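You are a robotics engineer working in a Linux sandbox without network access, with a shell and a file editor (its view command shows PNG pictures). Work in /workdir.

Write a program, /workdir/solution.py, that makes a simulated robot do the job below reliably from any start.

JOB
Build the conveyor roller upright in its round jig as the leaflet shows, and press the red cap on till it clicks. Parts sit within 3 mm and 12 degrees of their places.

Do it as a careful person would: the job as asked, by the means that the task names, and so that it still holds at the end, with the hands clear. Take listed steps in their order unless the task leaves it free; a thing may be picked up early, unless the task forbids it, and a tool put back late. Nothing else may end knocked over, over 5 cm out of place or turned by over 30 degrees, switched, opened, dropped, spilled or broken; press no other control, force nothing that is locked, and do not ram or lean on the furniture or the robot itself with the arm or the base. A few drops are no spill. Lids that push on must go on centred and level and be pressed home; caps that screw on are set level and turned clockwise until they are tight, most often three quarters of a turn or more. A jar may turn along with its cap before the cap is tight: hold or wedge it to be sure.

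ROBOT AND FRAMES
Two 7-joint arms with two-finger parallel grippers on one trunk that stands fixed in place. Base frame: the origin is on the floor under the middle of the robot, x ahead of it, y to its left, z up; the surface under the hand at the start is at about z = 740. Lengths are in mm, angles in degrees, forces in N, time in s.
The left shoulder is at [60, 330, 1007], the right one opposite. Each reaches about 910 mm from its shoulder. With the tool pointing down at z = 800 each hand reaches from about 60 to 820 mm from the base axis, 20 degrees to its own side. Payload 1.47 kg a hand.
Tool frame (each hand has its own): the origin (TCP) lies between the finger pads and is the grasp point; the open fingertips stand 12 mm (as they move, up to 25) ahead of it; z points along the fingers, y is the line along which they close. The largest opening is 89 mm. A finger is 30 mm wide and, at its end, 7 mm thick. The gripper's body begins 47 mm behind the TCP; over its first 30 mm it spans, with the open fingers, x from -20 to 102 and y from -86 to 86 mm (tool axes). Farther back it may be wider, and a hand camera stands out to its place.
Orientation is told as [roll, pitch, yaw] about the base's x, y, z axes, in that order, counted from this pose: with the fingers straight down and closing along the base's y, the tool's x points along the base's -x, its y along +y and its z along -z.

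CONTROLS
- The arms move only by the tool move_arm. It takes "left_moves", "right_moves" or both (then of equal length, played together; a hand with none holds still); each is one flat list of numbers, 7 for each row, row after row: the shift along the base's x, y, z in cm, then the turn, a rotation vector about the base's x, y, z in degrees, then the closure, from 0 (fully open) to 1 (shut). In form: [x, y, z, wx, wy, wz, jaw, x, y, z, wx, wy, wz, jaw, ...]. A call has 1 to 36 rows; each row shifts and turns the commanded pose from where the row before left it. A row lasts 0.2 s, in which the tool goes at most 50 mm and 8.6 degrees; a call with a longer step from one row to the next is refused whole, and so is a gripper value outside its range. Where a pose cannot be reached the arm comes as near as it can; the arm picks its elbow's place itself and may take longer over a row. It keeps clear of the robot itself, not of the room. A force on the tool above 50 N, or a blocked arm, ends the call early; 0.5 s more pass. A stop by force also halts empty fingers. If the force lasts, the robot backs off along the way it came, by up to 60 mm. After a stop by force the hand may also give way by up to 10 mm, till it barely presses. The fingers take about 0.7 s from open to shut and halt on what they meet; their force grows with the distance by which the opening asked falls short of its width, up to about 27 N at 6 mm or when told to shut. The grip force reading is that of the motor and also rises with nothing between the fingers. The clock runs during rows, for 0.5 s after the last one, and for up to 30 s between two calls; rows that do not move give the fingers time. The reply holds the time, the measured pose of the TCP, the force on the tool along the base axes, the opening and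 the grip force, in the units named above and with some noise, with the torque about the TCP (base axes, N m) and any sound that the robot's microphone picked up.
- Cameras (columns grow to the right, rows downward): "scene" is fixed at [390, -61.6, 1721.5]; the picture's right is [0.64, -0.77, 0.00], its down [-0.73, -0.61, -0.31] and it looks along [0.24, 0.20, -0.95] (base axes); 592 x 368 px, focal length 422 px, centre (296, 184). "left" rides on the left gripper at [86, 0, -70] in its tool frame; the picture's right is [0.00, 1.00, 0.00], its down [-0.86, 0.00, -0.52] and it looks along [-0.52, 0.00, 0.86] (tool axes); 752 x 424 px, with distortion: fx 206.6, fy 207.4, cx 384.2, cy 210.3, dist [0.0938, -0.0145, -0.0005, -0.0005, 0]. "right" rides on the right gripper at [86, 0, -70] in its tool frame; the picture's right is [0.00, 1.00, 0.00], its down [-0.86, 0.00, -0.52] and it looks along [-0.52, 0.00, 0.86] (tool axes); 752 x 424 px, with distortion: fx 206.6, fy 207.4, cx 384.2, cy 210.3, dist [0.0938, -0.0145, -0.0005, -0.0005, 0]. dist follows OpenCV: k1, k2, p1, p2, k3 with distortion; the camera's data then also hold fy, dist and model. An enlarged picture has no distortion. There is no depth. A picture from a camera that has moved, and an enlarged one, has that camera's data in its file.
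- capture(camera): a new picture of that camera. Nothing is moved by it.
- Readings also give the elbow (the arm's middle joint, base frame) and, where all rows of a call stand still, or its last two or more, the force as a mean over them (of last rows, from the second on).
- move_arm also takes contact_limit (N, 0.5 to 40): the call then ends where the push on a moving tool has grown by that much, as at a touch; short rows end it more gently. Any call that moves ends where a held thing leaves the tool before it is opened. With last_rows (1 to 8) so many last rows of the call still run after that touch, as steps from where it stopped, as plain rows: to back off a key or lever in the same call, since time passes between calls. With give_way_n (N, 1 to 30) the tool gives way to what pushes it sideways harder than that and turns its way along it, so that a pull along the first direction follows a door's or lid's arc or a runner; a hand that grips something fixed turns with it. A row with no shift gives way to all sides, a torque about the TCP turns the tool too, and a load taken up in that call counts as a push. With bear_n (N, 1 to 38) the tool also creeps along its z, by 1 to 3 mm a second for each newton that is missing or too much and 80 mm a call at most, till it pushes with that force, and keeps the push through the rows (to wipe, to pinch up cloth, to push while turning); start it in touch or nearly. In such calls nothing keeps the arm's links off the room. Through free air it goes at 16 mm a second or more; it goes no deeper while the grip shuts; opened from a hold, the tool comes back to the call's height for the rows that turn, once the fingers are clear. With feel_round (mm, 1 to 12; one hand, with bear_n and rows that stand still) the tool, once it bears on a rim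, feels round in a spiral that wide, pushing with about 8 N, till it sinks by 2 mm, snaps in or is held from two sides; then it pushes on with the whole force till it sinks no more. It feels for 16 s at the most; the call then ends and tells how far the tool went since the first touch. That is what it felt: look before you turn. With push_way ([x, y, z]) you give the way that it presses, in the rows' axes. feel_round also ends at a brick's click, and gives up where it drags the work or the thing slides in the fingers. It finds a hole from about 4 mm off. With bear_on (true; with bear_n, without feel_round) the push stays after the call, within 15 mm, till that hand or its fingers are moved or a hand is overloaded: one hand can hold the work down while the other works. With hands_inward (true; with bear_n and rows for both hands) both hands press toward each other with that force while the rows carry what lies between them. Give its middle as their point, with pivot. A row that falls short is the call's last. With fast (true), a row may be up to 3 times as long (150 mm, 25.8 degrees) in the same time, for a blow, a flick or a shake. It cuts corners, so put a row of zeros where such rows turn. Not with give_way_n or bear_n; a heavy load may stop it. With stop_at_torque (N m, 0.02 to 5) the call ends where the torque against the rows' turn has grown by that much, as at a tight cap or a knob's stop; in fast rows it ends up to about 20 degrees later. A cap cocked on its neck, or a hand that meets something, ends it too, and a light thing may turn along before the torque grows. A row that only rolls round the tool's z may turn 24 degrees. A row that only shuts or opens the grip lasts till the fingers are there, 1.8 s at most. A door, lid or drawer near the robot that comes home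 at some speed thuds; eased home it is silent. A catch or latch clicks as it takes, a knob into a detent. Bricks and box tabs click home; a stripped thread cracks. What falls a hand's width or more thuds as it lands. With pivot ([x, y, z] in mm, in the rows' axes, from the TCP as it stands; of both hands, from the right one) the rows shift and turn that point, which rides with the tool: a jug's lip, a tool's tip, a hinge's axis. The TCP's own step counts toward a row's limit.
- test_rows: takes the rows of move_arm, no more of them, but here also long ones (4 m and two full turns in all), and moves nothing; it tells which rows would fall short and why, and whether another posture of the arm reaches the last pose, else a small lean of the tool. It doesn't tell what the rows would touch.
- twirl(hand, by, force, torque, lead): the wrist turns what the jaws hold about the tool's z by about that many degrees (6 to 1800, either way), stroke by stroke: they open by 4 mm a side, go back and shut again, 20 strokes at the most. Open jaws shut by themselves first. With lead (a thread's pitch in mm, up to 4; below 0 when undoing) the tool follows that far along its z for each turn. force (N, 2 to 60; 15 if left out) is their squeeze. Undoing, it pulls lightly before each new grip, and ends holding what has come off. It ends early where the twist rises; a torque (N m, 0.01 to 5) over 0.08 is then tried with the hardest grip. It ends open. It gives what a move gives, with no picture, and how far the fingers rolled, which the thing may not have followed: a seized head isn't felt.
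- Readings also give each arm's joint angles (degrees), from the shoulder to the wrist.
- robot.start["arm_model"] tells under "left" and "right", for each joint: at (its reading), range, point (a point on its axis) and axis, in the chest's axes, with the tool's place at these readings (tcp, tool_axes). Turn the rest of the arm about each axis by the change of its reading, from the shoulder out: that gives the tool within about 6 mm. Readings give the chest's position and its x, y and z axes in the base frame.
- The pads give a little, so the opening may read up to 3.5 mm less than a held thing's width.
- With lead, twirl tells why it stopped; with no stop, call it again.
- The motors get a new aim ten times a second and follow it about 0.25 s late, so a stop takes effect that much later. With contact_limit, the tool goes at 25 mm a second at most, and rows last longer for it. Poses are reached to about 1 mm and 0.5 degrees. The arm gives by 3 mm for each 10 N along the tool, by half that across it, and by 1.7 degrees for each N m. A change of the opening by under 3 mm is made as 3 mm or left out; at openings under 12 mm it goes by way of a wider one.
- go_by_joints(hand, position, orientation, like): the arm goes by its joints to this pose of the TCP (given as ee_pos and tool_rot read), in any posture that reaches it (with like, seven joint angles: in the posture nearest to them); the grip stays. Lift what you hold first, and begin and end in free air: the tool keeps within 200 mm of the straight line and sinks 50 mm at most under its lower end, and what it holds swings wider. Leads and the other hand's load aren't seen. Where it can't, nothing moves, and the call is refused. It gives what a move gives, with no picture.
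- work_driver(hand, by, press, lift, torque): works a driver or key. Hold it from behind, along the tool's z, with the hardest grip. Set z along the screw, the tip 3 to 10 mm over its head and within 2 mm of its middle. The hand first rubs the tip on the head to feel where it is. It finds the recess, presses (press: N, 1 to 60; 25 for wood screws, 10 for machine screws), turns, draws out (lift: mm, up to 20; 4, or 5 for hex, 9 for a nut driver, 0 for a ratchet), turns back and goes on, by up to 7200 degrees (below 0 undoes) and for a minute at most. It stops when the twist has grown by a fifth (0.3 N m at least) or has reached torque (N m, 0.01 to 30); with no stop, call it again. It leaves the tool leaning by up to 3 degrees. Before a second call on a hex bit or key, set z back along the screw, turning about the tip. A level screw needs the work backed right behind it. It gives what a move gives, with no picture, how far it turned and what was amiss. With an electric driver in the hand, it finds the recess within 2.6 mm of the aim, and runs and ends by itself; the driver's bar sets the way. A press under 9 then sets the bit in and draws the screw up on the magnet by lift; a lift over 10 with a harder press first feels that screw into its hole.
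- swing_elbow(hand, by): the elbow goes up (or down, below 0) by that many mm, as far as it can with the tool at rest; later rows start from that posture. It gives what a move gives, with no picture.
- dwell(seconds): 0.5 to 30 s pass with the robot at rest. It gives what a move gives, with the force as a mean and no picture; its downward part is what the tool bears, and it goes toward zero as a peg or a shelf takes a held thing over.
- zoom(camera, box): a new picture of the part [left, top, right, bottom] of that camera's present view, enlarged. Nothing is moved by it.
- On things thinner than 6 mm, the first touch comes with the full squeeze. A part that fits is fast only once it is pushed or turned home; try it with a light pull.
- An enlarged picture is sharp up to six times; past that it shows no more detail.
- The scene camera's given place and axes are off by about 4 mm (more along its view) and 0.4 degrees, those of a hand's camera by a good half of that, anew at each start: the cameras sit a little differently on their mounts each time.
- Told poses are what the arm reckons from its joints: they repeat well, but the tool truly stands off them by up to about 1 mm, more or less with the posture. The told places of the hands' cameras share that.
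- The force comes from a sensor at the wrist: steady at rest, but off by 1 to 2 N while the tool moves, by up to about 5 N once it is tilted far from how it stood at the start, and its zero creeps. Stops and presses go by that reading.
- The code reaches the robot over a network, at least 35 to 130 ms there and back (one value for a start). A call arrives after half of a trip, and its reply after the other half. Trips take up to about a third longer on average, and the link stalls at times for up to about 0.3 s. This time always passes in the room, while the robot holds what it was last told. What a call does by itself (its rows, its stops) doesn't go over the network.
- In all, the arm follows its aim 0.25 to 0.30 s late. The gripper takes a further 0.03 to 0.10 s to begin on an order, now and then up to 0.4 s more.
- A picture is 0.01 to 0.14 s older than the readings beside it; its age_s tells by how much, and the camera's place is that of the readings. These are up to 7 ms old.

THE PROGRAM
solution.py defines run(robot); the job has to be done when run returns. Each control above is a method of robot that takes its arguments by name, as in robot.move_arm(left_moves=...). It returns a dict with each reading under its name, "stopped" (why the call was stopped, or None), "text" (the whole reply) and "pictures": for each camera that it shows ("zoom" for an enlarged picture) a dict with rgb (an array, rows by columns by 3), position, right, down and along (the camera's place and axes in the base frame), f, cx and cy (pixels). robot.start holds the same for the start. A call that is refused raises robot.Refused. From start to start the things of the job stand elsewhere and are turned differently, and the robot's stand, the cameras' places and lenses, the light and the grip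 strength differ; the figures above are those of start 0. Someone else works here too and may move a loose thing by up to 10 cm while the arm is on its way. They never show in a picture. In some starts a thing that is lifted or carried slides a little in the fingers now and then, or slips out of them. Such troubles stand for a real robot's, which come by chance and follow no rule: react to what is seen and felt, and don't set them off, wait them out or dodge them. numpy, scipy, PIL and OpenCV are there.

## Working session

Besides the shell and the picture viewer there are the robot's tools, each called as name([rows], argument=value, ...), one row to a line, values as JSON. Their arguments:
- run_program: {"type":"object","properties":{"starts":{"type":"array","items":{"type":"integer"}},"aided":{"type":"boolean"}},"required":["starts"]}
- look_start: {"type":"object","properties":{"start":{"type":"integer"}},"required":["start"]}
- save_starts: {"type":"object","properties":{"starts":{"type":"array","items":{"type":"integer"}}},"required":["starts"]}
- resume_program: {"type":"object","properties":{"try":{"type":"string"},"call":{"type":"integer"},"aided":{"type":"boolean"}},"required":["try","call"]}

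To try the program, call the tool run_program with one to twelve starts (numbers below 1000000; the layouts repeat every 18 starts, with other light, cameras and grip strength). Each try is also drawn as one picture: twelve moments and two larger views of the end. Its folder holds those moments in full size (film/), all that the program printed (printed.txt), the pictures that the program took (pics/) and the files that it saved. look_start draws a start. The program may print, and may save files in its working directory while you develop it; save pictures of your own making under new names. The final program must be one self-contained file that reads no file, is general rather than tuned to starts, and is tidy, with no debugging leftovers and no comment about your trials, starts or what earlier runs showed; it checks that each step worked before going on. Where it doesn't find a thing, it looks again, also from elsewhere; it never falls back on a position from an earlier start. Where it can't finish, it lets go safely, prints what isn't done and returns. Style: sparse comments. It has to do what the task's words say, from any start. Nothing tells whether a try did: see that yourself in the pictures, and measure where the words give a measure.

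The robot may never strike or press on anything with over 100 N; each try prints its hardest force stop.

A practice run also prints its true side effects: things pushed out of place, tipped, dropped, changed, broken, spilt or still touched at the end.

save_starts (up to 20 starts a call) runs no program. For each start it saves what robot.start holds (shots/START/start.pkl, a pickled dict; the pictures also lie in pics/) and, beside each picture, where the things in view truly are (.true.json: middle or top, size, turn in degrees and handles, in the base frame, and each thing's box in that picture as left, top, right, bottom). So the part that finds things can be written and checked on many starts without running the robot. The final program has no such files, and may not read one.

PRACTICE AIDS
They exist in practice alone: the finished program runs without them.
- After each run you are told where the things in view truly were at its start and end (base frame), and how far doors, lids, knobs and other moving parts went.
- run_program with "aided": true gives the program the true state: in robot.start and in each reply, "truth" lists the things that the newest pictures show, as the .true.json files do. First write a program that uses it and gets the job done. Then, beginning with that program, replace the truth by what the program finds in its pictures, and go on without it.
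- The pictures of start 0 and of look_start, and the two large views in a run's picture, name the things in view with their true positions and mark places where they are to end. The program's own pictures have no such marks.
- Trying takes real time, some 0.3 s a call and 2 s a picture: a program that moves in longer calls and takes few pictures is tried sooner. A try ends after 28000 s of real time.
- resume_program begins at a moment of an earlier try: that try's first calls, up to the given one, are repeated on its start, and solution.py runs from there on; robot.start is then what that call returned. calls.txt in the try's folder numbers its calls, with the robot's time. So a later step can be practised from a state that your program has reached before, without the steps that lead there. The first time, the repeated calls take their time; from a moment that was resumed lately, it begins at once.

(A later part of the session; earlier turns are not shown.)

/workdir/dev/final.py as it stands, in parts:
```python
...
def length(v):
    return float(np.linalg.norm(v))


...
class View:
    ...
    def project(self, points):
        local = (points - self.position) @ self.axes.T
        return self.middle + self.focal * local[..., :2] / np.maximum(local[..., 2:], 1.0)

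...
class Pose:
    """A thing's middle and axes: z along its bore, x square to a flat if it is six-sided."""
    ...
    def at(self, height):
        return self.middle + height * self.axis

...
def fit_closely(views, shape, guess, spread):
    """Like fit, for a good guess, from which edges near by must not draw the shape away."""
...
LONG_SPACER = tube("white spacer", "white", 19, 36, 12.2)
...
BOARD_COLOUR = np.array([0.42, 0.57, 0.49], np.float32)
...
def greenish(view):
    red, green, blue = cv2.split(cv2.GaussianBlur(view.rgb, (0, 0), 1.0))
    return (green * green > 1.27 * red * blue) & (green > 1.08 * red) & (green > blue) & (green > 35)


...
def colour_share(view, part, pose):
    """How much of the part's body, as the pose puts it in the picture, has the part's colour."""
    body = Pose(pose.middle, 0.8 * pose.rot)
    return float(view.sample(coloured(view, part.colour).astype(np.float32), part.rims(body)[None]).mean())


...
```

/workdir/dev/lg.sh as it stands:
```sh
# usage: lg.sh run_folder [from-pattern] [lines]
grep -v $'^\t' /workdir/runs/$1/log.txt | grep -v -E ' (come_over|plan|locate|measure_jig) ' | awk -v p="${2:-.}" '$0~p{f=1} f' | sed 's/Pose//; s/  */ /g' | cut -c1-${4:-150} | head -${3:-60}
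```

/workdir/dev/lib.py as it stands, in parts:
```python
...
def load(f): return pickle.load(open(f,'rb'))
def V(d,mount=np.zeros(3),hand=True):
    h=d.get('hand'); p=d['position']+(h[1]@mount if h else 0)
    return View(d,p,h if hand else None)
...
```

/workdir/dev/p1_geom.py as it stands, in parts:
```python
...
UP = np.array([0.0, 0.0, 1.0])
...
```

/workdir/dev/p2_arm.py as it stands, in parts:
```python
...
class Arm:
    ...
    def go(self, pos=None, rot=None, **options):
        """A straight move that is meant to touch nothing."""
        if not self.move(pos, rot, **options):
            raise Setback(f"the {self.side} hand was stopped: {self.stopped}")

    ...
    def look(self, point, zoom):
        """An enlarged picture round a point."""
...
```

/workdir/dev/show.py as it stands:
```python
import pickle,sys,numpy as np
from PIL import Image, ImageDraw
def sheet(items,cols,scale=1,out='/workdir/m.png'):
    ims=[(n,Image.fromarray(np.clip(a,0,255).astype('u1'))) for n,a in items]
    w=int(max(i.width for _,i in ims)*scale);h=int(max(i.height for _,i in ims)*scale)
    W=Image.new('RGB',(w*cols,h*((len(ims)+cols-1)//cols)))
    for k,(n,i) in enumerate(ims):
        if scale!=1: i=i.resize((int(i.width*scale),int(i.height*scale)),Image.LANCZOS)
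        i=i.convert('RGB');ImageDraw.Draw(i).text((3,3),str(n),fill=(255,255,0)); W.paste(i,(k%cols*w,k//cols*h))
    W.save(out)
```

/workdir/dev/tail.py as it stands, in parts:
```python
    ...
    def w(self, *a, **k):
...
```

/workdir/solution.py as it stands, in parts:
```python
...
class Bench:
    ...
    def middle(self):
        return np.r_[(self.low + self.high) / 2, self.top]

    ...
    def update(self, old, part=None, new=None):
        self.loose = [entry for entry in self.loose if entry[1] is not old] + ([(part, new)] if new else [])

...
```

```bash
cd /workdir/dev; sh lg.sh 027_start25 'add white' 24 170; echo; sh lg.sh 027_start23 'add blue' 75 170; cat lib.py
```

```text
 204.7 298 add white spacer False
 204.7 298 approach white spacer ([797.1, -201.8, 762.7] tilt 2.3@123 spin 60.0 m 0.69)
 212.6 306 approach -> [([793.3, -201.6, 764.1] tilt 0.0@-176 spin 60.0 m 0.88), Reach(right [787.0, -203.0, 775.0] az 10 lean 47 cost 36)] 
 212.6 306 pick white spacer ([793.3, -201.6, 764.1] tilt 0.0@-176 spin 60.0 m 0.88) Reach(right [787.0, -203.0, 775.0] az 10 lean 47 cost 36)
 216.4 309 refine -> ([794.2, -201.3, 764.1] tilt 0.0@-165 spin 60.0 m 0.83) 
 230.9 326 pick -> ([794.2, -201.3, 764.1] tilt 0.0@-165 spin 60.0 m 0.83) 
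 230.9 327 look_in_hand -> view23 held [-3.1, -0.0, 12.3] lean 47.2 roll -0.0 m 0.80 w 18.8
 230.9 328 way_on -> Reach(right [673.0, -74.0, 834.0] az 20 lean 47 cost 4) 
 230.9 328 thread Reach(right [673.0, -74.0, 834.0] az 20 lean 47 cost 4)
 234.8 333 look_in_hand -> view24 held [-3.1, -0.0, 12.3] lean 47.2 roll -0.0 m 0.70 w 18.8
 234.8 334 measure_tip -> True ([678.2, -71.2, 930.1] tilt 0.0@0 spin 30.7 m 0.47) v25
 254.9 363 slide_down -> True foot 804.8 seat 804.9
 268.5 379 add !! Setback('the white spacer is not in its place') 
 268.5 379 free_hands
 268.5 379 survey
 282.8 393 take_stock -> board [524.3, -360.1] [826.4, 340.2] 745.9
 282.8 393 add white spacer True
 293.7 406 approach white spacer ([539.9, 263.8, 764.7] tilt 6.5@-40 spin 0.1 m 0.50)
 302.0 418 free_hands
 302.0 418 survey
 315.4 432 take_stock -> board [523.6, -359.9] [826.4, 340.3] 745.9
 315.4 432 add white spacer True
 325.8 442 approach white spacer ([538.8, 318.0, 764.1] tilt 1.4@138 spin 0.0 m 0.27)
 332.1 451 free_hands

 446.8 653 add blue spacer False
 446.8 653 approach blue spacer ([714.4, -144.3, 756.3] tilt 0.5@118 spin 60.0 m 0.63)
 451.3 660 approach -> [([714.5, -144.7, 756.7] tilt 0.0@-139 spin 60.0 m 0.83), Reach(right [708.0, -147.0, 775.0] az 20 lean 47 cost 10)] 
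 451.3 660 pick blue spacer ([714.5, -144.7, 756.7] tilt 0.0@-139 spin 60.0 m 0.83) Reach(right [708.0, -147.0, 775.0] az 20 lean 47 cost 10)
 455.5 663 refine -> ([714.5, -144.8, 756.7] tilt 0.0@-89 spin 60.0 m 0.71) 
 470.2 678 pick -> ([714.5, -144.8, 756.7] tilt 0.0@-89 spin 60.0 m 0.71) 
 470.2 680 look_in_hand -> view50 held [-7.9, -0.2, 17.9] lean 47.0 roll -0.0 m 0.80 w 18.4
 470.2 680 way_on -> Reach(right [644.0, 46.0, 884.0] az 30 lean 47 cost 4) 
 470.2 680 thread Reach(right [644.0, 46.0, 884.0] az 30 lean 47 cost 4)
 472.5 683 #246 right [646.7, -19.9, 927.8] F [-0.6, -1.1, -0.4] w 0.0 stopped in row 6 (right hand): the held thing left the tool; the comma heard: thud
 472.5 683 thread !! Setback('the right hand was stopped: stopped in row 6 (right hand): the held thing left the tool; the commanded pose is now the measured one') 
 472.5 683 free_hands
 476.6 686 survey
 489.9 698 take_stock -> board [475.1, -359.1] [774.7, 339.1] 745.9
 489.9 698 add blue spacer True
 499.7 707 approach blue spacer ([686.8, -60.2, 757.1] tilt 4.5@-141 spin 60.0 m 0.35)
 510.7 718 approach -> [([690.2, -59.8, 755.4] tilt 90.0@-146 spin 3.5 m 0.64), Reach(right [691.0, -59.0, 773.0] az 34 lean -4 cost 89)] 
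 510.7 718 pick blue spacer ([690.2, -59.8, 755.4] tilt 90.0@-146 spin 3.5 m 0.64) Reach(right [691.0, -59.0, 773.0] az 34 lean -4 cost 89)
 514.1 721 refine -> ([689.9, -59.3, 755.4] tilt 90.0@-147 spin 3.3 m 0.71) 
 528.4 735 pick -> ([689.9, -59.3, 755.4] tilt 90.0@-147 spin 3.3 m 0.71) 
 528.4 736 look_in_hand -> view58 held [-0.6, -0.1, 18.3] lean 86.0 roll -0.0 m 0.73 w 18.7
 528.4 736 way_on -> Reach(right [635.0, 41.0, 871.0] az 30 lean 86 cost 7) 
 528.4 736 thread Reach(right [635.0, 41.0, 871.0] az 30 lean 86 cost 7)
 532.6 742 look_in_hand -> view59 held [-0.7, -0.1, 18.4] lean 86.0 roll -0.0 m 0.83 w 18.7
 532.6 743 measure_tip -> False ([650.7, 49.2, 930.1] tilt 0.0@0 spin 31.3 m 0.70) v60
 532.6 743 thread !! Setback("the shaft's tip is not where it was") 
 532.6 743 free_hands
 532.6 743 put_aside
 532.6 744 way_down -> Reach(right [647.0, -74.0, 774.0] az 20 lean -4 cost 4) 
 548.6 762 put_aside -> ([644.8, -74.7, 755.6] tilt 90.0@20 spin 0.0 m 0.83) 
 548.6 762 survey
 560.8 773 take_stock -> board [474.7, -359.1] [775.0, 338.9] 746.1
 560.8 773 add blue spacer True
 571.0 782 approach blue spacer ([639.6, -80.5, 756.8] tilt 5.8@-115 spin 59.9 m 0.34)
 582.2 794 approach -> [([646.6, -77.8, 755.6] tilt 90.0@-160 spin 49.9 m 0.61), Reach(right [652.0, -76.0, 773.0] az 20 lean -4 cost 43)] 
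 582.2 794 pick blue spacer ([646.6, -77.8, 755.6] tilt 90.0@-160 spin 49.9 m 0.61) Reach(right [652.0, -76.0, 773.0] az 20 lean -4 cost 43)
 585.6 797 refine -> ([646.6, -77.4, 755.6] tilt 90.0@-160 spin 49.9 m 0.73) 
 600.4 813 pick -> ([646.6, -77.4, 755.6] tilt 90.0@-160 spin 49.9 m 0.73) 
 600.4 814 look_in_hand -> view68 held [-5.5, -0.1, 18.5] lean 86.1 roll -0.0 m 0.57 w 18.7
 600.4 815 way_on -> Reach(right [635.0, 41.0, 873.0] az 30 lean 86 cost 4) 
 600.4 815 thread Reach(right [635.0, 41.0, 873.0] az 30 lean 86 cost 4)
 605.3 820 look_in_hand -> view69 held [-6.4, -0.1, 15.3] lean 86.1 roll 0.0 m 0.84 w 18.0
 605.3 821 measure_tip -> False ([650.7, 49.2, 930.2] tilt 0.0@0 spin 31.3 m 0.70) v70
 605.3 821 thread !! Setback("the shaft's tip is not where it was") 
 605.3 821 free_hands
 605.3 821 put_aside
 605.3 822 way_down -> Reach(right [652.0, -72.0, 773.0] az 20 lean -4 cost 4) 
 621.1 840 put_aside -> ([644.0, -73.3, 755.7] tilt 90.0@20 spin 0.0 m 0.84) 
 621.1 840 survey
 636.1 853 take_stock -> board [475.4, -359.0] [775.3, 339.4] 746.2
 636.1 853 add blue spacer True
 646.2 861 approach blue spacer ([638.5, -76.0, 757.2] tilt 2.9@-85 spin 60.0 m 0.38)
 656.8 872 approach -> [([644.6, -73.7, 755.7] tilt 90.0@-160 spin 50.2 m 0.58), Reach(right [650.0, -72.0, 773.0] az 20 lean -4 cost 43)] 
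 656.8 872 pick blue spacer ([644.6, -73.7, 755.7] tilt 90.0@-160 spin 50.2 m 0.58) Reach(right [650.0, -72.0, 773.0] az 20 lean -4 cost 43)
 660.2 876 refine -> ([644.6, -73.2, 755.7] tilt 90.0@20 spin 50.3 m 0.71) 
 674.8 890 pick -> ([644.6, -73.2, 755.7] tilt 90.0@20 spin 50.3 m 0.71) 
 674.8 891 look_in_hand -> view78 held [-5.4, -0.1, 18.8] lean 86.0 roll 0.0 m 0.65 w 18.4
 674.8 891 way_on -> Reach(right [635.0, 41.0, 873.0] az 30 lean 86 cost 4) 
 674.8 891 thread Reach(right [635.0, 41.0, 873.0] az 30 lean 86 cost 4)
 679.1 897 look_in_hand -> view79 held [-5.4, -0.1, 18.8] lean 86.0 roll 0.0 m 0.84 w 18.4
 679.1 898 measure_tip -> False ([650.7, 49.2, 930.3] tilt 0.0@0 spin 31.3 m 0.70) v80
 679.1 898 thread !! Setback("the shaft's tip is not where it was") 
 679.1 898 free_hands
 679.1 898 put_aside
 679.1 899 way_down -> Reach(right [652.0, -72.0, 774.0] az 20 lean -4 cost 3) 
 695.2 917 put_aside -> ([645.3, -73.8, 755.8] tilt 90.0@20 spin 0.0 m 0.84) 
 695.2 917 survey
 706.5 927 take_stock -> board [474.7, -359.2] [774.6, 338.9] 746.3
 706.5 927 add blue spacer True
 716.5 936 approach blue spacer ([638.9, -77.1, 757.1] tilt 5.3@149 spin 0.2 m 0.35)
 734.9 953 approach -> [([645.6, -74.3, 755.8] tilt 90.0@-160 spin 50.0 m 0.60), Reach(right [651.0, -72.0, 773.0] az 20 lean -4 cost 43)] 
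 734.9 953 pick blue spacer ([645.6, -74.3, 755.8] tilt 90.0@-160 spin 50.0 m 0.60) Reach(right [651.0, -72.0, 773.0] az 20 lean -4 cost 43)
 738.5 957 refine !! Setback('the blue spacer is no longer under the hand') 
 738.5 957 free_hands
 742.0 960 survey
import glob,pickle,time
for _f in sorted(glob.glob('/workdir/dev/p[0-9]*.py')): exec(compile(open(_f).read(),_f,'exec'))
from show import sheet
np.set_printoptions(suppress=True,precision=2,linewidth=170)
def load(f): return pickle.load(open(f,'rb'))
def V(d,mount=np.zeros(3),hand=True):
    h=d.get('hand'); p=d['position']+(h[1]@mount if h else 0)
    return View(d,p,h if hand else None)
def draw(v,items,crop=None,mag=2):
    im=cv2.resize(v.rgb,None,fx=mag,fy=mag,interpolation=cv2.INTER_CUBIC).clip(0,255).astype('u1')
    for shape,pose in items:
        e=shape.outline((v.position-pose.middle)@pose.rot)[:,0]@pose.rot.T+pose.middle
        for p in v.project(e[v.shows(e)]): cv2.circle(im,tuple(np.round(((p+.5)*mag-.5)*8).astype(int)),8,(255,0,255),-1,cv2.LINE_AA,3)
    if crop:
        c=(v.project(items[0][1].middle)+.5)*mag; r=crop*v.scale(items[0][1].middle)*mag
        im=cv2.resize(cv2.getRectSubPix(im,(int(2*r),int(2*r)),tuple(map(float,c))),(300,300),interpolation=cv2.INTER_AREA)
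    return im
```

```bash
cd /workdir/dev; cat p3_view.py | sed -n 1,250p; cat > t26.py <<'E'
from lib import *
a=load('../runs/027_start25/views.pkl'); b=load('../runs/027_start23/views.pkl')
print([ (i,round(d['t'])) for i,d in enumerate(a) if 250<d['t']<300])
ims=[(f'25 v{i}',a[i]['rgb']) for i in (26,27)]+[(f'23 v{i}',b[i]['rgb']) for i in (59,60)]
sheet(ims,2,1.0)
E
python3 t26.py
```

```text
# ---------------------------------------------------------------- pictures

class View:
    """An enlarged (so undistorted) picture, with the hand's pose and opening if a hand took it."""

    def __init__(self, picture, position=None, hand=None):
        self.rgb = np.asarray(picture["rgb"], np.float32)
        self.position = np.array(picture["position"] if position is None else position, float)
        self.axes = np.array([picture["right"], picture["down"], picture["along"]], float)
        self.focal = picture["f"]
        self.middle = np.array([picture["cx"], picture["cy"]]) - 0.5
        self.size = np.array(self.rgb.shape[1::-1])
        self.hand = hand
        self.fields = {}

    def project(self, points):
        local = (points - self.position) @ self.axes.T
        return self.middle + self.focal * local[..., :2] / np.maximum(local[..., 2:], 1.0)

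    def onto(self, pixels, z):
        """Where the lines of sight through pixels meet a level plane."""
        rays = (pixels - self.middle) / self.focal @ self.axes[:2] + self.axes[2]
        return self.position + rays * (z - self.position[2]) / rays[..., 2:]

    def scale(self, point):
        """Pixels a millimetre."""
        return self.focal / max((point - self.position) @ self.axes[2], 1.0)

    def sample(self, image, points):
        grid = self.project(points).astype(np.float32)
        return cv2.remap(image, grid, None, cv2.INTER_LINEAR)

    def edges(self, blur):
        """Edge normals as doubled angles, with faint and strong edges made about equal."""
        if not self.fields:
            soft = cv2.GaussianBlur(np.sqrt(self.rgb + 8), (0, 0), 1.0)
            gx, gy = (cv2.Sobel(soft, cv2.CV_32F, *order, scale=1 / 8) for order in ((1, 0), (0, 1)))
            xx, yy, xy = (gx * gx).sum(2), (gy * gy).sum(2), (gx * gy).sum(2)
            level = cv2.dilate(xx + yy, np.ones((5, 5))) + 8 * np.median(xx + yy) + 0.004
            self.fields[0] = np.dstack([xx - yy, 2 * xy]) / level[..., None]
        blur = round(2 * blur) / 2
        if blur not in self.fields:
            self.fields[blur] = cv2.GaussianBlur(self.fields[0], (0, 0), blur) * float(np.hypot(1, blur))
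        return self.fields[blur]

    def shows(self, points):
        """Which points are in the picture and not behind the fingers or the gripper's body."""
        pixels = self.project(points)
        seen = np.all((pixels > 3) & (pixels < self.size - 4), axis=-1)
        if self.hand:
            pos, rot, opening = self.hand
            eye, local = (self.position - pos) @ rot, (points - pos) @ rot
            for low, high in hand_boxes(opening):
                with np.errstate(divide="ignore", invalid="ignore"):
                    a, b = (low - eye) / (local - eye), (high - eye) / (local - eye)
                enter, leave = np.minimum(a, b).max(-1), np.maximum(a, b).min(-1)
                seen &= ~((enter < leave) & (enter < 1) & (leave > 0))
        return seen


def hand_boxes(opening):
    """The fingers, their links and the gripper's body as boxes in the tool frame."""
    half, tip = opening / 2, tip_reach(opening)
    boxes = [([-25, -52, -150], [27, 52, -45])]
    for low, high in (([-16, half, tip - 41], [16, half + 8, tip + 0.5]),
                      ([-10, half, tip - 56], [10, half + 17, tip - 7]),
                      ([-15, half + 6, -75], [15, half * 0.75 + 53, tip - 44])):
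        boxes += [(low, high), ([low[0], -high[1], low[2]], [high[0], -low[1], high[2]])]
    return np.array(boxes, float)


# ---------------------------------------------------------------- fitting shapes to pictures

@dataclass
class Pose:
    """A thing's middle and axes: z along its bore, x square to a flat if it is six-sided."""
    middle: np.ndarray
    rot: np.ndarray = field(default_factory=lambda: np.eye(3))
    match: float = 0.0

    @property
    def axis(self):
        return self.rot[:, 2]

    def at(self, height):
        return self.middle + height * self.axis

    def changed(self, change):
        return Pose(self.middle + change[:3], turn(change[3:]) @ self.rot)

    def inside(self, pos, rot):
        return Pose((self.middle - pos) @ rot, rot.T @ self.rot, self.match)

    def carried(self, pos, rot):
        return Pose(pos + rot @ self.middle, rot @ self.rot, self.match)


def line(a, b, count):
    """Points of an edge, each with the edge's direction."""
    a, b = np.array(a, float), np.array(b, float)
    return np.stack([np.linspace(a, b, count), np.tile(unit(b - a), (count, 1))], 1)


@lru_cache
def ring(radius, height, count=None):
    count = count or int(np.clip(6 * radius, 24, 60))
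    angle = np.linspace(0, 2 * np.pi, count, endpoint=False)
    c, s, zero = np.cos(angle), np.sin(angle), np.zeros(count)
    return np.stack([np.c_[radius * c, radius * s, zero + height], np.c_[-s, c, zero]], 1)


@lru_cache
def hexagon(across, height):
    sides = [(heading(a) * across / 2 + height * UP, heading(a + 90) * across * 0.24) for a in range(0, 360, 60)]
    return np.concatenate([line(middle - half, middle + half, 8) for middle, half in sides])


@lru_cache
def toothed(count, root, tip, height):
    flanks = [line([root + 0.8, side * 2.2, height], [tip - 0.6, side * 1.35, height], 2) for side in (-1, 1)]
    tooth = np.concatenate(flanks + [ring(tip, height, 1), ring(root, height, 1) @ turn(UP * 180 / count)])
    return np.concatenate([tooth @ turn(UP * 360 * k / count) for k in range(count)])


@dataclass(frozen=True)
class Shape:
    """A turned part. Heights count from its middle."""
    barrels: tuple          # radius, bottom, top
    rings: tuple            # radius, height
    hexagons: tuple = ()    # width across flats, height
    bore: float = 0.0
    teeth: tuple = ()       # count, root radius, tip radius, height of the faces
    prism: tuple = ()       # width across flats, bottom, top

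    def outline(self, eye):
        """The edges that are seen from a place in the part's own frame."""
        edges = [ring(*r) for r in self.rings] + [hexagon(*h) for h in self.hexagons]
        away = length(eye[:2])
        uprights = [(radius, azimuth_of(eye) + side * np.degrees(np.arccos(radius / away)), bottom, top)
                    for radius, bottom, top in self.barrels if away > radius for side in (-1, 1)]
        if self.prism:
            uprights += [(self.prism[0] / np.sqrt(3), angle, *self.prism[1:]) for angle in range(30, 360, 60)]
        for radius, angle, bottom, top in uprights:
            count = int(min((top - bottom) * away / length(eye) / 1.2, 40))
            if count > 1:
                edges.append(line(*(radius * heading(angle) + z * UP for z in (bottom + 1, top - 1)), count))
        if self.teeth:
            edges.append(toothed(*self.teeth) * np.array([1, 1, np.sign(eye[2])]))
        edges = np.concatenate(edges)
        return edges[~self.hides(edges[:, 0], eye)]

    def hides(self, points, eye):
        ray = eye - points
        ray[np.abs(ray) < 1e-6] = 1e-6
        nearest = -(points * ray)[:, :2].sum(1) / (ray * ray)[:, :2].sum(1)
        hidden = np.zeros(len(points), bool)
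        cores = ((self.prism[0] / 2 + 0.4, *self.prism[1:]),) if self.prism else ()
        for radius, bottom, top in self.barrels + cores:
            enter, leave = np.clip(np.sort([(z - points[:, 2]) / ray[:, 2] for z in (bottom + 0.1, top - 0.1)], 0), 0, 1)
            off = [np.hypot(*(points + t[:, None] * ray)[:, :2].T) for t in (np.clip(nearest, enter, leave), enter, leave)]
            hidden |= (enter < leave) & (off[0] < radius - 0.05) & (np.maximum(off[1], off[2]) > self.bore + 0.05)
        return hidden


def matches(views, shape, pose, changes, blur):
    """How well the shape's edges lie on edges in the pictures, for each small change (shift, turn) of its pose."""
    total, count = np.zeros(len(changes)), 0
    spins = Rotation.from_rotvec(changes[:, 3:], degrees=True).as_matrix().transpose(0, 2, 1)
    for view in views:
        edges = shape.outline((view.position - pose.middle) @ pose.rot) @ pose.rot.T
        edges = edges[view.shows(edges[:, 0] + pose.middle)]
        if len(edges):
            points = edges[:, 0] @ spins + (pose.middle + changes[:, :3])[:, None]
            way = view.project(edges[:, 0] + pose.middle + 0.1 * edges[:, 1]) - view.project(edges[:, 0] + pose.middle)
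            angle = 2 * np.arctan2(way[:, 1], way[:, 0])
            found = view.sample(view.edges(blur * view.scale(pose.middle)), points)
            total -= found[..., 0] @ np.cos(angle) + found[..., 1] @ np.sin(angle)
            count += len(edges)
    return total / max(count, 30)


def rows_of(spread):
    spread = np.diag(spread) if np.ndim(spread) == 1 else np.array(spread)
    return spread[np.any(spread != 0, axis=1)]


def fit(views, shape, guess, spread, blurs=(1.2, 0.6, 0.3, 0.1), trust=0.004):
    """The pose that suits the pictures best. The rows of `spread` are the changes to be reckoned with."""
    spread = rows_of(spread)
    random = np.random.default_rng(0)
    mean, scatter = np.zeros(len(spread)), np.eye(len(spread))
    pose = guess
    for blur in blurs:
        scatter = 1.5 * scatter + 0.003 * np.eye(len(spread))
        for _ in range(5):
            steps = random.multivariate_normal(0 * mean, scatter, 70 * len(spread))
            merit = matches(views, shape, pose, steps @ spread, blur) - trust * ((mean + steps) ** 2).sum(1)
            best = steps[np.argsort(-merit)[:8 * len(spread)]]
            mean, scatter = mean + best.mean(0), 0.7 * best.T @ best / len(best) + 0.15 * scatter
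            pose = pose.changed(best.mean(0) @ spread)
    pose.match = match_of(views, shape, pose)
    return pose


def fit_closely(views, shape, guess, spread):
    """Like fit, for a good guess, from which edges near by must not draw the shape away."""
    spread = rows_of(spread)
    steps = np.random.default_rng(0).normal(size=(500 * len(spread), len(spread)))
    merit = matches(views, shape, guess, steps @ spread, 0.25) - 0.004 * (steps ** 2).sum(1)
    start = guess.changed(steps[merit.argmax()] @ spread)
    return best_of(fit(views, shape, start, spread / 3, blurs=(0.2, 0.1)), fit(views, shape, guess, spread))


def best_of(*poses):
    return max(poses, key=lambda pose: pose.match)


def match_of(views, shape, pose, blur=0.15):
    return float(matches(views, shape, pose, np.zeros((1, 6)), blur)[0])


def fit_flats(views, shape, pose):
    """Finds how a six-sided thing is turned, and fits it anew."""
    pose = max((Pose(pose.middle, pose.rot @ turn(UP * angle)) for angle in range(-30, 30, 2)),
               key=lambda turned: match_of(views, shape, turned, 0.25))
    return fit(views, shape, pose, along(pose.rot, [0.3, 0.3, 0.5, 1.5, 1.5, 2]), blurs=(0.25, 0.1))


def along(rot, spread):
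    """Shifts along, and turns about, the given axes."""
    return np.diag(spread) @ np.kron(np.eye(2), rot.T)


class Pads:
    """The free edges of the finger pads, in the tool frame."""

    def __init__(self, opening):
        tip, half = tip_reach(opening), opening / 2 + 0.5
        self.edges = np.concatenate([edge for y in (-half, half) for edge in (
            line([-11, y, tip], [11, y, tip], 24), line([-15, y, tip - 4], [-15, y, tip - 32], 24))])

    def outline(self, eye):
        return self.edges


def best_fit(views, shape, guesses, spread, **options):
    return best_of(*(fit(views, shape, guess, spread, **options) for guess in guesses))
[(26, 264), (27, 268), (28, 276), (29, 283), (30, 289), (31, 294)]
```

View /workdir/m.png

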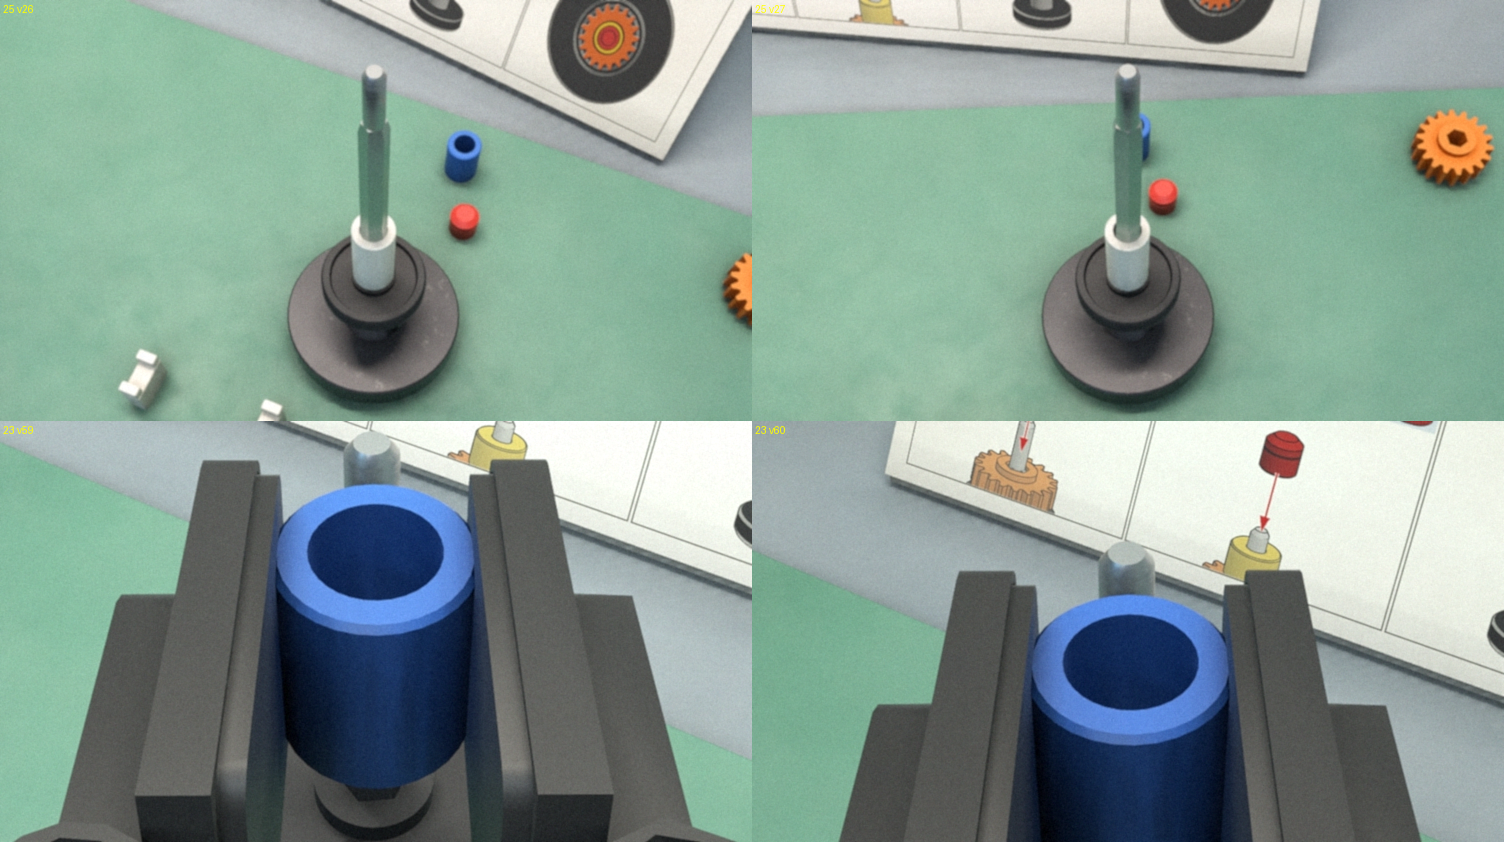

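```bash
cd /workdir/dev; cat > t26.py <<'E'
from lib import *
import os
# colour share + match of each part on the shaft in every inspection view, with truth
def truth(d,name):
    return [np.array(t['centre']) for t in d['truth'] or [] if name in t['name']]
for run in sorted(glob.glob('../runs/027_*')):
    a=load(run+'/views.pkl'); out=[]
    for i,d in enumerate(a):
        jig=truth(d,'jig'); w=truth(d,'long white')
        if not jig or not w or length((jig[0]-w[0])[:2])>3 or abs(w[0][2]-823)>2: continue
        if d['position'][2]<1100 or d['position'][2]>1135 or length((d['position']-jig[0])[:2])>200: continue
        v=V(d); shape=replace(LONG_SPACER.shape,hexagons=())
        p=fit_closely([v],shape,Pose(w[0]),[.7,.7,1.2,1,1,0])
        board=greenish(v); gain=BOARD_COLOUR/np.median(v.rgb[board],0)
        px=v.project(p.at(0)).astype(int); c=v.rgb[px[1],px[0]]*gain
        out.append(f"v{i} m {p.match:.2f} share {colour_share(v,LONG_SPACER,p):.2f} rgb {c}")
        if len(out)>=2: break
    print(run[-8:],*out,sep=' | ')
E
python3 t26.py; for s in 18 22 24; do sh lg.sh 027_start$s 'stand_shaft' 22 190; echo; done
```

```text
 100.2 179 stand_shaft Reach(left [695.0, 37.0, 849.0] az 340 lean 78 cost 7)
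 110.4 196 look_in_hand -> view11 held [0.7, 0.1, 14.5] lean 78.1 roll 0.0 m 0.48 w 11.2
 119.8 208 look_in_hand -> view12 held [0.7, 0.0, 14.8] lean 78.1 roll 0.0 m 0.47 w 11.2
 127.8 221 look_in_hand -> view13 held [0.6, 0.0, 14.9] lean 78.1 roll 0.0 m 0.46 w 11.2
 137.9 239 look_in_hand -> view14 held [0.7, -0.0, 14.8] lean 78.1 roll 0.0 m 0.47 w 11.2
 148.4 257 look_in_hand -> view15 held [0.7, 0.0, 14.8] lean 78.1 roll 0.0 m 0.47 w 11.2
 157.1 273 look_in_hand -> view16 held [0.7, 0.0, 14.7] lean 78.1 roll 0.0 m 0.45 w 11.2
 166.0 290 look_in_hand -> view17 held [0.8, 0.1, 14.6] lean 78.1 roll 0.0 m 0.44 w 11.2
 179.8 312 look_in_hand -> view18 held [0.8, 0.0, 14.6] lean 78.1 roll 0.0 m 0.47 w 11.2
 183.1 317 stand_shaft !! Setback('the shaft does not go into the jig') 
 183.1 317 free_hands
 183.1 317 put_aside
 183.1 317 way_down -> Reach(left [568.0, -147.0, 774.0] az 70 lean -12 cost 129) 
 185.6 320 refused go_by_joints it found no way there; nothing moved [ 568. -147. 923.] [ 38. 47. 2. 56. 10. 72. 107.]
 203.1 343 put_aside -> ([567.5, -148.9, 750.9] tilt 90.0@70 spin 0.0 m 0.47) 
 203.1 343 survey
 213.1 368 take_stock -> board [524.0, -359.6] [826.2, 340.1] 745.2
 213.1 368 add shaft True
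 233.6 384 approach shaft ([573.2, -144.0, 759.2] tilt 90.0@70 spin 39.5 m 0.37)
 252.8 409 approach -> [([565.8, -147.9, 759.2] tilt 90.0@70 spin 39.6 m 0.38), Reach(right [568.0, -142.0, 775.0] az 70 lean -22 cost 50)] 
 252.8 409 pick shaft ([565.8, -147.9, 759.2] tilt 90.0@70 spin 39.6 m 0.38) Reach(right [568.0, -142.0, 775.0] az 70 lean -22 cost 50)
 255.5 423 refine -> ([564.3, -148.6, 752.1] tilt 91.8@70 spin 54.1 m 0.37) 

 113.3 198 stand_shaft Reach(left [639.0, -236.0, 847.0] az 320 lean 86 cost 14)
 118.8 207 look_in_hand -> view11 held [0.9, -0.0, 12.3] lean 85.8 roll 0.0 m 0.46 w 11.2
 128.6 223 look_in_hand -> view12 held [1.1, -0.0, 12.3] lean 85.8 roll 0.0 m 0.46 w 11.2
 137.8 240 look_in_hand -> view13 held [0.9, -0.0, 12.4] lean 85.8 roll 0.0 m 0.47 w 11.2
 146.7 257 look_in_hand -> view14 held [0.9, -0.0, 12.4] lean 85.8 roll 0.0 m 0.46 w 11.2
 158.8 277 look_in_hand -> view15 held [1.0, -0.0, 12.4] lean 85.8 roll 0.0 m 0.48 w 11.2
 170.7 296 look_in_hand -> view16 held [0.9, -0.0, 12.4] lean 85.8 roll 0.0 m 0.46 w 11.2
 182.6 315 look_in_hand -> view17 held [0.9, -0.0, 12.4] lean 85.8 roll 0.0 m 0.46 w 11.2
 191.6 331 look_in_hand -> view18 held [1.0, -0.0, 12.3] lean 85.8 roll -0.0 m 0.48 w 11.2
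 194.8 336 stand_shaft !! Setback('the shaft does not go into the jig') 
 194.8 336 free_hands
 194.8 336 put_aside
 194.8 336 way_down -> Reach(left [669.0, 152.0, 773.0] az 360 lean -4 cost 16) 
 213.8 359 put_aside -> ([669.5, 151.2, 751.3] tilt 90.0@-0 spin 0.0 m 0.48) 
 213.8 359 survey
 223.8 390 take_stock -> board [574.0, -308.2] [876.5, 389.9] 745.6
 223.8 390 add shaft True
 247.9 410 approach shaft ([668.8, 143.3, 759.4] tilt 90.0@-1 spin 28.6 m 0.41)
 264.0 428 approach -> [([670.4, 152.2, 759.6] tilt 90.0@-0 spin 30.1 m 0.36), Reach(left [671.0, 152.0, 773.0] az 360 lean -4 cost 62)] 
 264.0 428 pick shaft ([670.4, 152.2, 759.6] tilt 90.0@-0 spin 30.1 m 0.36) Reach(left [671.0, 152.0, 773.0] az 360 lean -4 cost 62)
 266.7 440 refine -> ([669.2, 152.8, 753.2] tilt 91.9@-0 spin 10.5 m 0.44) 
 287.6 461 pick -> ([669.2, 152.8, 753.2] tilt 91.9@-0 spin 10.5 m 0.44) 

 102.3 175 stand_shaft Reach(left [648.0, 59.0, 854.0] az 340 lean 68 cost 7)
 108.8 185 look_in_hand -> view11 held [-0.1, -0.2, 17.7] lean 68.0 roll 0.0 m 0.48 w 11.7
 117.9 203 look_in_hand -> view12 held [-0.5, -0.2, 17.0] lean 68.7 roll -0.0 m 0.44 w 11.7
 127.9 220 look_in_hand -> view13 held [-0.7, -0.1, 17.9] lean 68.7 roll -0.0 m 0.44 w 11.7
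 139.4 240 look_in_hand -> view14 held [-2.3, -0.2, 15.0] lean 72.0 roll 0.0 m 0.45 w 11.7
 154.1 262 look_in_hand -> view15 held [-2.7, -0.2, 14.0] lean 72.4 roll 0.0 m 0.40 w 11.7
 168.2 282 look_in_hand -> view16 held [-3.1, -0.2, 13.4] lean 73.4 roll 0.0 m 0.39 w 11.7
 177.3 297 look_in_hand -> view17 held [-2.5, -0.2, 14.4] lean 72.0 roll 0.0 m 0.38 w 11.7
 190.2 316 look_in_hand -> view18 held [-1.8, -0.2, 15.3] lean 70.7 roll 0.0 m 0.40 w 11.7
 193.7 322 stand_shaft !! Setback('the shaft does not go into the jig') 
 193.7 322 free_hands
 193.7 322 put_aside
 193.7 322 way_down -> Reach(left [619.0, -91.0, 775.0] az 80 lean -19 cost 112) 
 196.3 326 refused go_by_joints it found no way there; nothing moved [619. -91. 924.] [ 30. 44. 3. 64. 17. 66. 106.]
 213.0 347 put_aside -> ([618.0, -97.3, 751.4] tilt 90.0@80 spin 0.0 m 0.40) 
 213.0 347 survey
 222.3 371 take_stock -> board [473.8, -357.9] [777.6, 338.7] 745.7
 222.3 371 add shaft True
 243.7 387 approach shaft ([619.3, -93.8, 759.7] tilt 90.0@81 spin 51.3 m 0.37)
 262.9 411 approach -> [([621.9, -97.0, 759.5] tilt 90.1@80 spin 50.9 m 0.32), Reach(right [623.0, -91.0, 776.0] az 80 lean -22 cost 63)] 
 262.9 411 pick shaft ([621.9, -97.0, 759.5] tilt 90.1@80 spin 50.9 m 0.32) Reach(right [623.0, -91.0, 776.0] az 80 lean -22 cost 63)
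 265.5 424 refine -> ([617.4, -97.0, 752.4] tilt 92.0@80 spin 56.3 m 0.36) 
Traceback (most recent call last):
  File "/workdir/dev/t26.py", line 15, in <module>
    px=v.project(p.at(0)).astype(int); c=v.rgb[px[1],px[0]]*gain
                                         ~~~~~^^^^^^^^^^^^^
IndexError: index 797 is out of bounds for axis 1 with size 752
```

```bash
cd /workdir/dev; cat > t27.py <<'E'
from lib import *
for s in (18,22,24,21,19):
    a=load(f'../runs/027_start{s}/views.pkl')
    for i in range(9,19):
        d=a[i]; tr={t['name']:t for t in d['truth'] or []}
        sh=[t for n,t in tr.items() if 'shaft' in n]; jig=[t for n,t in tr.items() if 'jig' in n]
        if not sh or not jig: continue
        if s in (21,19) and i>13: break
        sh=sh[0]
        print(s,i,round(d['t']),'hand',np.round(d['hand'][0],1),'shaft-jig',np.round(np.array(sh['centre'])-jig[0]['centre'],1),{k:sh[k] for k in sh if k in('tilt','axes','turn','up')})
print(sh)
E
python3 t27.py; for s in 18 22 24; do grep -A12 'stand_shaft Reach' ../runs/027_start$s/log.txt | head -14 | grep -E 'measure_jig|#' | cut -c1-160; grep -E 'calibrate' ../runs/027_start$s/log.txt; done
```

```text
18 9 100 hand [599.8 -13.6 831.3] shaft-jig [-109.  -42.   51.] {'tilt': 90}
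18 10 110 hand [695.8 142.9 895.7] shaft-jig [  1. 106. 127.] {'tilt': 0}
18 11 110 hand [695.8 142.9 895.7] shaft-jig [  1. 106. 127.] {'tilt': 0}
18 12 120 hand [695.9  35.6 871.8] shaft-jig [  1.  -1. 103.] {'tilt': 0}
18 13 128 hand [697.5  35.5 872.5] shaft-jig [  2.  -1. 103.] {'tilt': 0}
18 14 138 hand [693.9  36.6 872.4] shaft-jig [ -2.   0. 103.] {'tilt': 0}
18 15 148 hand [696.1  37.9 872.5] shaft-jig [  1.   1. 103.] {'tilt': 0}
18 16 157 hand [694.9  33.8 872.3] shaft-jig [  0.  -3. 103.] {'tilt': 0}
18 17 166 hand [699.6  34.5 872.4] shaft-jig [  4.  -2. 103.] {'tilt': 0}
18 18 180 hand [692.2  37.7 872.4] shaft-jig [ -3.   1. 103.] {'tilt': 0}
22 9 113 hand [650.4  38.5 830. ] shaft-jig [  1. 283.  51.] {'tilt': 90}
22 10 119 hand [ 676.  -136.7  894.6] shaft-jig [ 37. 100. 128.] {'tilt': 0}
22 11 119 hand [ 676.  -136.7  894.6] shaft-jig [ 37. 100. 128.] {'tilt': 0}
22 12 129 hand [ 639.4 -237.8  869.7] shaft-jig [  0.  -1. 103.] {'tilt': 0}
22 13 138 hand [ 641.8 -238.9  870.8] shaft-jig [  3.  -2. 103.] {'tilt': 0}
22 14 147 hand [ 637.6 -235.7  870.7] shaft-jig [ -1.   1. 103.] {'tilt': 0}
22 15 159 hand [ 641.2 -235.4  870.7] shaft-jig [  2.   1. 103.] {'tilt': 0}
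22 16 171 hand [ 638.8 -238.8  870.7] shaft-jig [ -1.  -2. 103.] {'tilt': 0}
22 17 183 hand [ 643.  -240.2  870.7] shaft-jig [  4.  -4. 103.] {'tilt': 0}
22 18 192 hand [ 635.7 -235.2  870.7] shaft-jig [ -4.   1. 103.] {'tilt': 0}
24 9 102 hand [550.  -17.9 832.6] shaft-jig [-114.  -64.   51.] {'tilt': 90}
24 10 109 hand [649.6 164.7 901.3] shaft-jig [  0. 106. 128.] {'tilt': 0}
24 11 109 hand [649.6 164.7 901.3] shaft-jig [  0. 106. 128.] {'tilt': 0}
24 12 118 hand [649.7  57.2 876.4] shaft-jig [  0.  -1. 103.] {'tilt': 0}
24 13 128 hand [652.4  56.2 876.1] shaft-jig [  3.  -3. 103.] {'tilt': 1}
24 14 139 hand [648.5  58.7 854.2] shaft-jig [-1.  0. 82.] {'tilt': 1}
24 15 154 hand [652.8  58.2 875.1] shaft-jig [  4.   0. 104.] {'tilt': 4}
24 16 168 hand [653.   54.5 875.2] shaft-jig [  4.  -4. 104.] {'tilt': 5}
24 17 177 hand [657.3  54.6 874.7] shaft-jig [  9.  -4. 103.] {'tilt': 6}
24 18 190 hand [648.7  58.3 874.9] shaft-jig [  0.  -1. 103.] {'tilt': 4}
21 9 108 hand [600.3 -14.7 831.5] shaft-jig [-97. -56.  51.] {'tilt': 90}
21 10 118 hand [685.5 156.6 897.7] shaft-jig [  1. 106. 128.] {'tilt': 1}
21 11 118 hand [685.5 156.6 897.7] shaft-jig [  1. 106. 128.] {'tilt': 1}
21 12 131 hand [683.8  50.4 851.5] shaft-jig [ 0.  0. 81.] {'tilt': 0}
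21 13 142 hand [ 527.3  120.9 1011.3] shaft-jig [ 0.  0. 81.] {'tilt': 0}
19 9 102 hand [549.9 -17.4 832.3] shaft-jig [-89.  34.  51.] {'tilt': 90}
19 10 108 hand [644.5  67.8 899.8] shaft-jig [ 19. 105. 127.] {'tilt': 0}
19 11 108 hand [644.5  67.8 899.8] shaft-jig [ 19. 105. 127.] {'tilt': 0}
19 12 125 hand [624.8 -37.7 854. ] shaft-jig [ 0. -1. 81.] {'tilt': 0}
19 13 135 hand [ 482.8   55.8 1010.9] shaft-jig [ 0.  0. 81.] {'tilt': 0}
[{'name': 'six-sided roller shaft', 'centre': [639.0, -45.0, 847.0], 'size': [18.0, 18.0, 165.0], 'yaw': -30.0, 'tilt': 0, 'foot_top_z': [765.0, 930.0]}]
 110.4  191    measure_jig ->  Pose([709.4, 31.0, 765.7] tilt 0.0@0 spin 0.0 m 0.66) v10
  18.2   15  calibrate ->  [[2.4, 0.4, -4.0], [0.0, 0.0, 0.0]]
  28.0   23  calibrate ->  [[2.4, 0.4, -4.0], [1.0, 1.0, -4.1]]
 118.8  205    measure_jig ->  Pose([649.1, -245.5, 766.1] tilt 0.0@0 spin 0.0 m 0.54) v10
  22.8   18  calibrate ->  [[1.4, 2.1, -3.1], [0.0, 0.0, 0.0]]
  33.2   27  calibrate ->  [[1.4, 2.1, -3.1], [-0.9, 0.3, 2.5]]
 108.8  182    measure_jig ->  Pose([665.2, 52.1, 766.2] tilt 0.0@0 spin 0.0 m 0.70) v10
  19.6   16  calibrate ->  [[-0.4, -0.5, 2.6], [0.0, 0.0, 0.0]]
  28.9   24  calibrate ->  [[-0.4, -0.5, 2.6], [2.3, 1.1, -0.8]]
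```

```bash
cd /workdir/dev; cat > t28.py <<'E'
from lib import *
ims=[]
for s,i in ((18,10),(18,12),(22,12),(24,12)):
    a=load(f'../runs/027_start{s}/views.pkl'); ims.append((f'{s} v{i}',a[i]['rgb']))
sheet(ims,2,1.0)
E
python3 t28.py && echo ok
```

```text
ok
```

View /workdir/m.png

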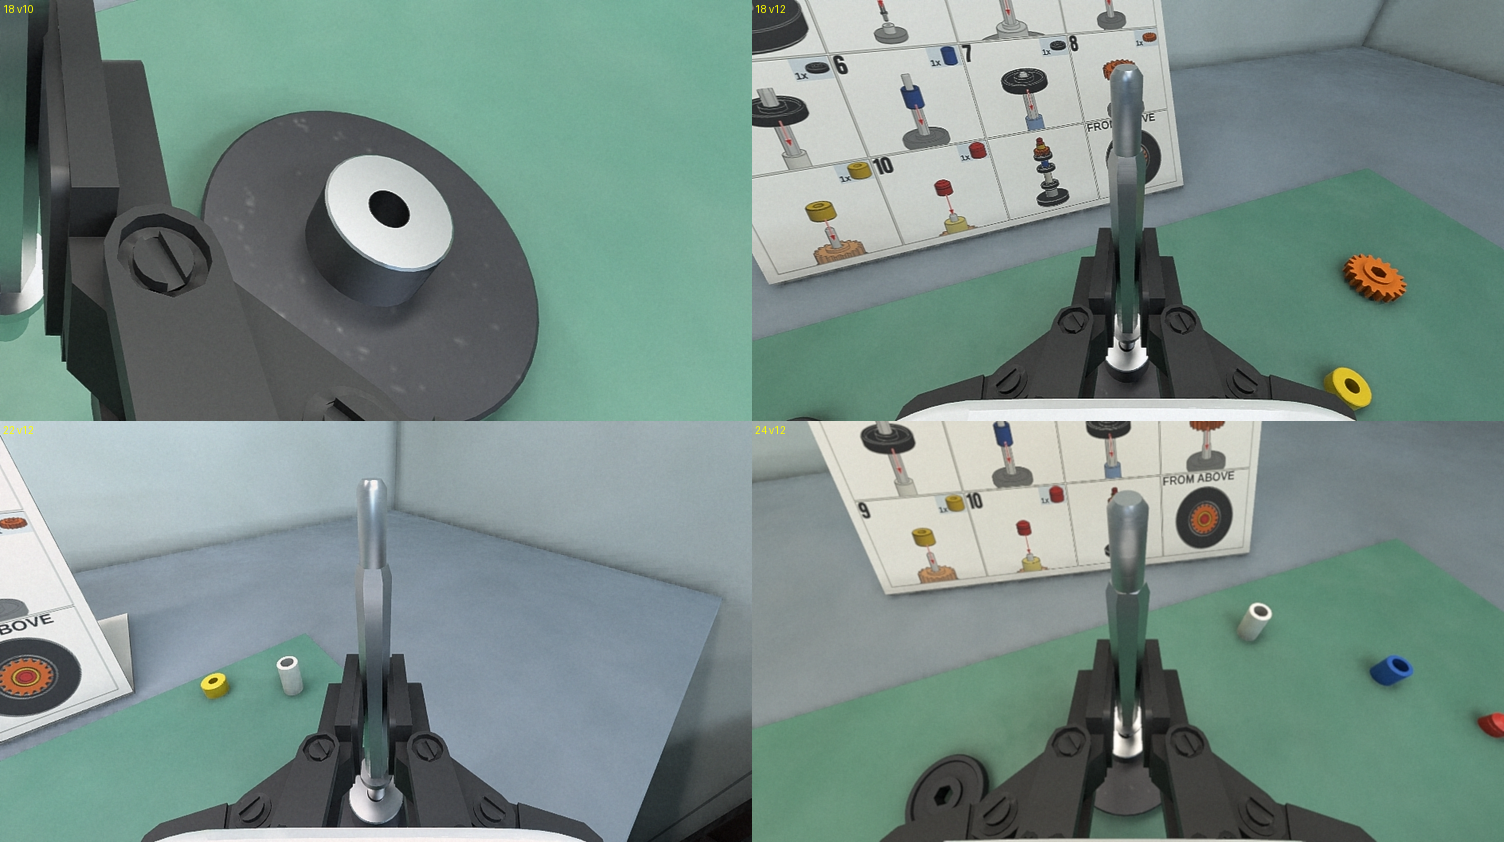

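```bash
cd /workdir; for s in 18 22 24; do awk '$2>107 && $2<126' runs/027_start$s/calls.txt | tr '\n' ';' | sed 's/ s move_arm//g'; echo; done
cat dev/p1_geom.py dev/p2_arm.py dev/p3_view.py > solution.py; cat >> solution.py <<'E'
import pickle
def run(robot):
    robot.start.setdefault('pictures', {})
    if 'left' not in robot.start['pictures']: robot.start['pictures'].update(robot.capture(camera='left')['pictures'])
    arm = Arm(robot, 'left'); arm.opening = 0
    out = []
    z0 = arm.pos[2]; print(arm.pos)
    for up in (0, 12, 26, 4):
        arm.go(arm.aim * [1, 1, 0] + (z0 + up) * UP, step=8, rest=2)
        foot = arm.pos + arm.rot @ [0, 0, 14.5] - 80 * UP
        v = arm.look(foot - up / 2 * UP, 6)
        out.append(dict(rgb=v.rgb.astype('u1'), position=v.position, right=v.axes[0], down=v.axes[1], along=v.axes[2], f=v.focal, cx=v.middle[0] + .5, cy=v.middle[1] + .5, hand=v.hand))
    pickle.dump(out, open('views.pkl', 'wb'))
E
```

```text
61 108.7 s go_by_joints;62 110.4;63 110.5 s zoom;64 110.8 s zoom;65 115.0;66 118.0;67 119.8;68 119.9 s zoom;69 122.3;70 123.6;71 125.9;
56 108.5;57 109.8;58 111.2;59 113.3;60 113.4 s zoom;61 118.8;62 118.9 s zoom;63 119.1 s zoom;64 122.5;65 123.8;
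60 108.8;61 108.8 s zoom;62 109.1 s zoom;63 113.1;64 116.1;65 117.9;66 118.0 s zoom;67 121.0;68 122.2;69 123.4;
```

resume_program(try="027_start18", call=67)

```text
start 18: the program ran to its end; ended at 126 s after 9 calls; force stops 0; side effects: roller shaft is still touched; picture: runs/028_start18/film.png
truly, at the start (base frame, mm): round roller jig middle [709.0, 32.0, 766.0], turned -38.0 degrees; six-sided roller shaft middle [600.0, -11.0, 767.0], turned -100.0 degrees; black conveyor wheel middle [588.0, 185.0, 753.0], turned 178.0 degrees; long white spacer middle [561.0, 131.0, 764.0], turned -30.0 degrees; black conveyor wheel middle [668.0, 326.0, 753.0], turned -9.0 degrees; short blue spacer middle [560.0, -2.0, 757.0], turned -66.0 degrees; black conveyor wheel middle [724.0, 240.0, 753.0], turned -76.0 degrees; orange drive gear middle [698.0, -197.0, 754.0], turned -39.0 degrees; yellow bearing bush middle [643.0, -101.0, 753.0], turned 134.0 degrees; red retaining cap middle [541.0, -271.0, 753.0], turned -119.0 degrees; blue resist-coated plate middle [222.0, 610.0, 1052.0], turned -90.0 degrees; plate cassette middle [140.0, 610.0, 979.0], turned -90.0 degrees
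truly, at the end (base frame, mm): round roller jig middle [709.0, 32.0, 766.0], turned -38.0 degrees; six-sided roller shaft middle [710.0, 31.0, 869.0], turned -20.0 degrees; black conveyor wheel middle [588.0, 185.0, 753.0], turned 178.0 degrees; long white spacer middle [561.0, 131.0, 764.0], turned -30.0 degrees; black conveyor wheel middle [668.0, 326.0, 753.0], turned -9.0 degrees; short blue spacer middle [560.0, -2.0, 757.0], turned -66.0 degrees; black conveyor wheel middle [724.0, 240.0, 753.0], turned -76.0 degrees; orange drive gear middle [698.0, -197.0, 754.0], turned -39.0 degrees; yellow bearing bush middle [643.0, -101.0, 753.0], turned 134.0 degrees; red retaining cap middle [541.0, -271.0, 753.0], turned -119.0 degrees; roller kit board middle [675.0, -10.0, 754.0], turned -90.0 degrees; conveyor roller leaflet middle [977.0, 103.0, 873.0], turned -90.0 degrees
[695.9  35.8 872.1]
```

```bash
cd /workdir/dev; cat > t28.py <<'E'
from lib import *
a=load('../runs/028_start18/views.pkl')
ims=[]
for d in a:
    v=V(d,np.array([2.4,.4,-4.0])); pos,rot,_=v.hand
    ims.append((str(np.round(pos,1)),d['rgb']))
sheet(ims,2,1.0)
E
python3 t28.py && echo ok
```

```text
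ok
```

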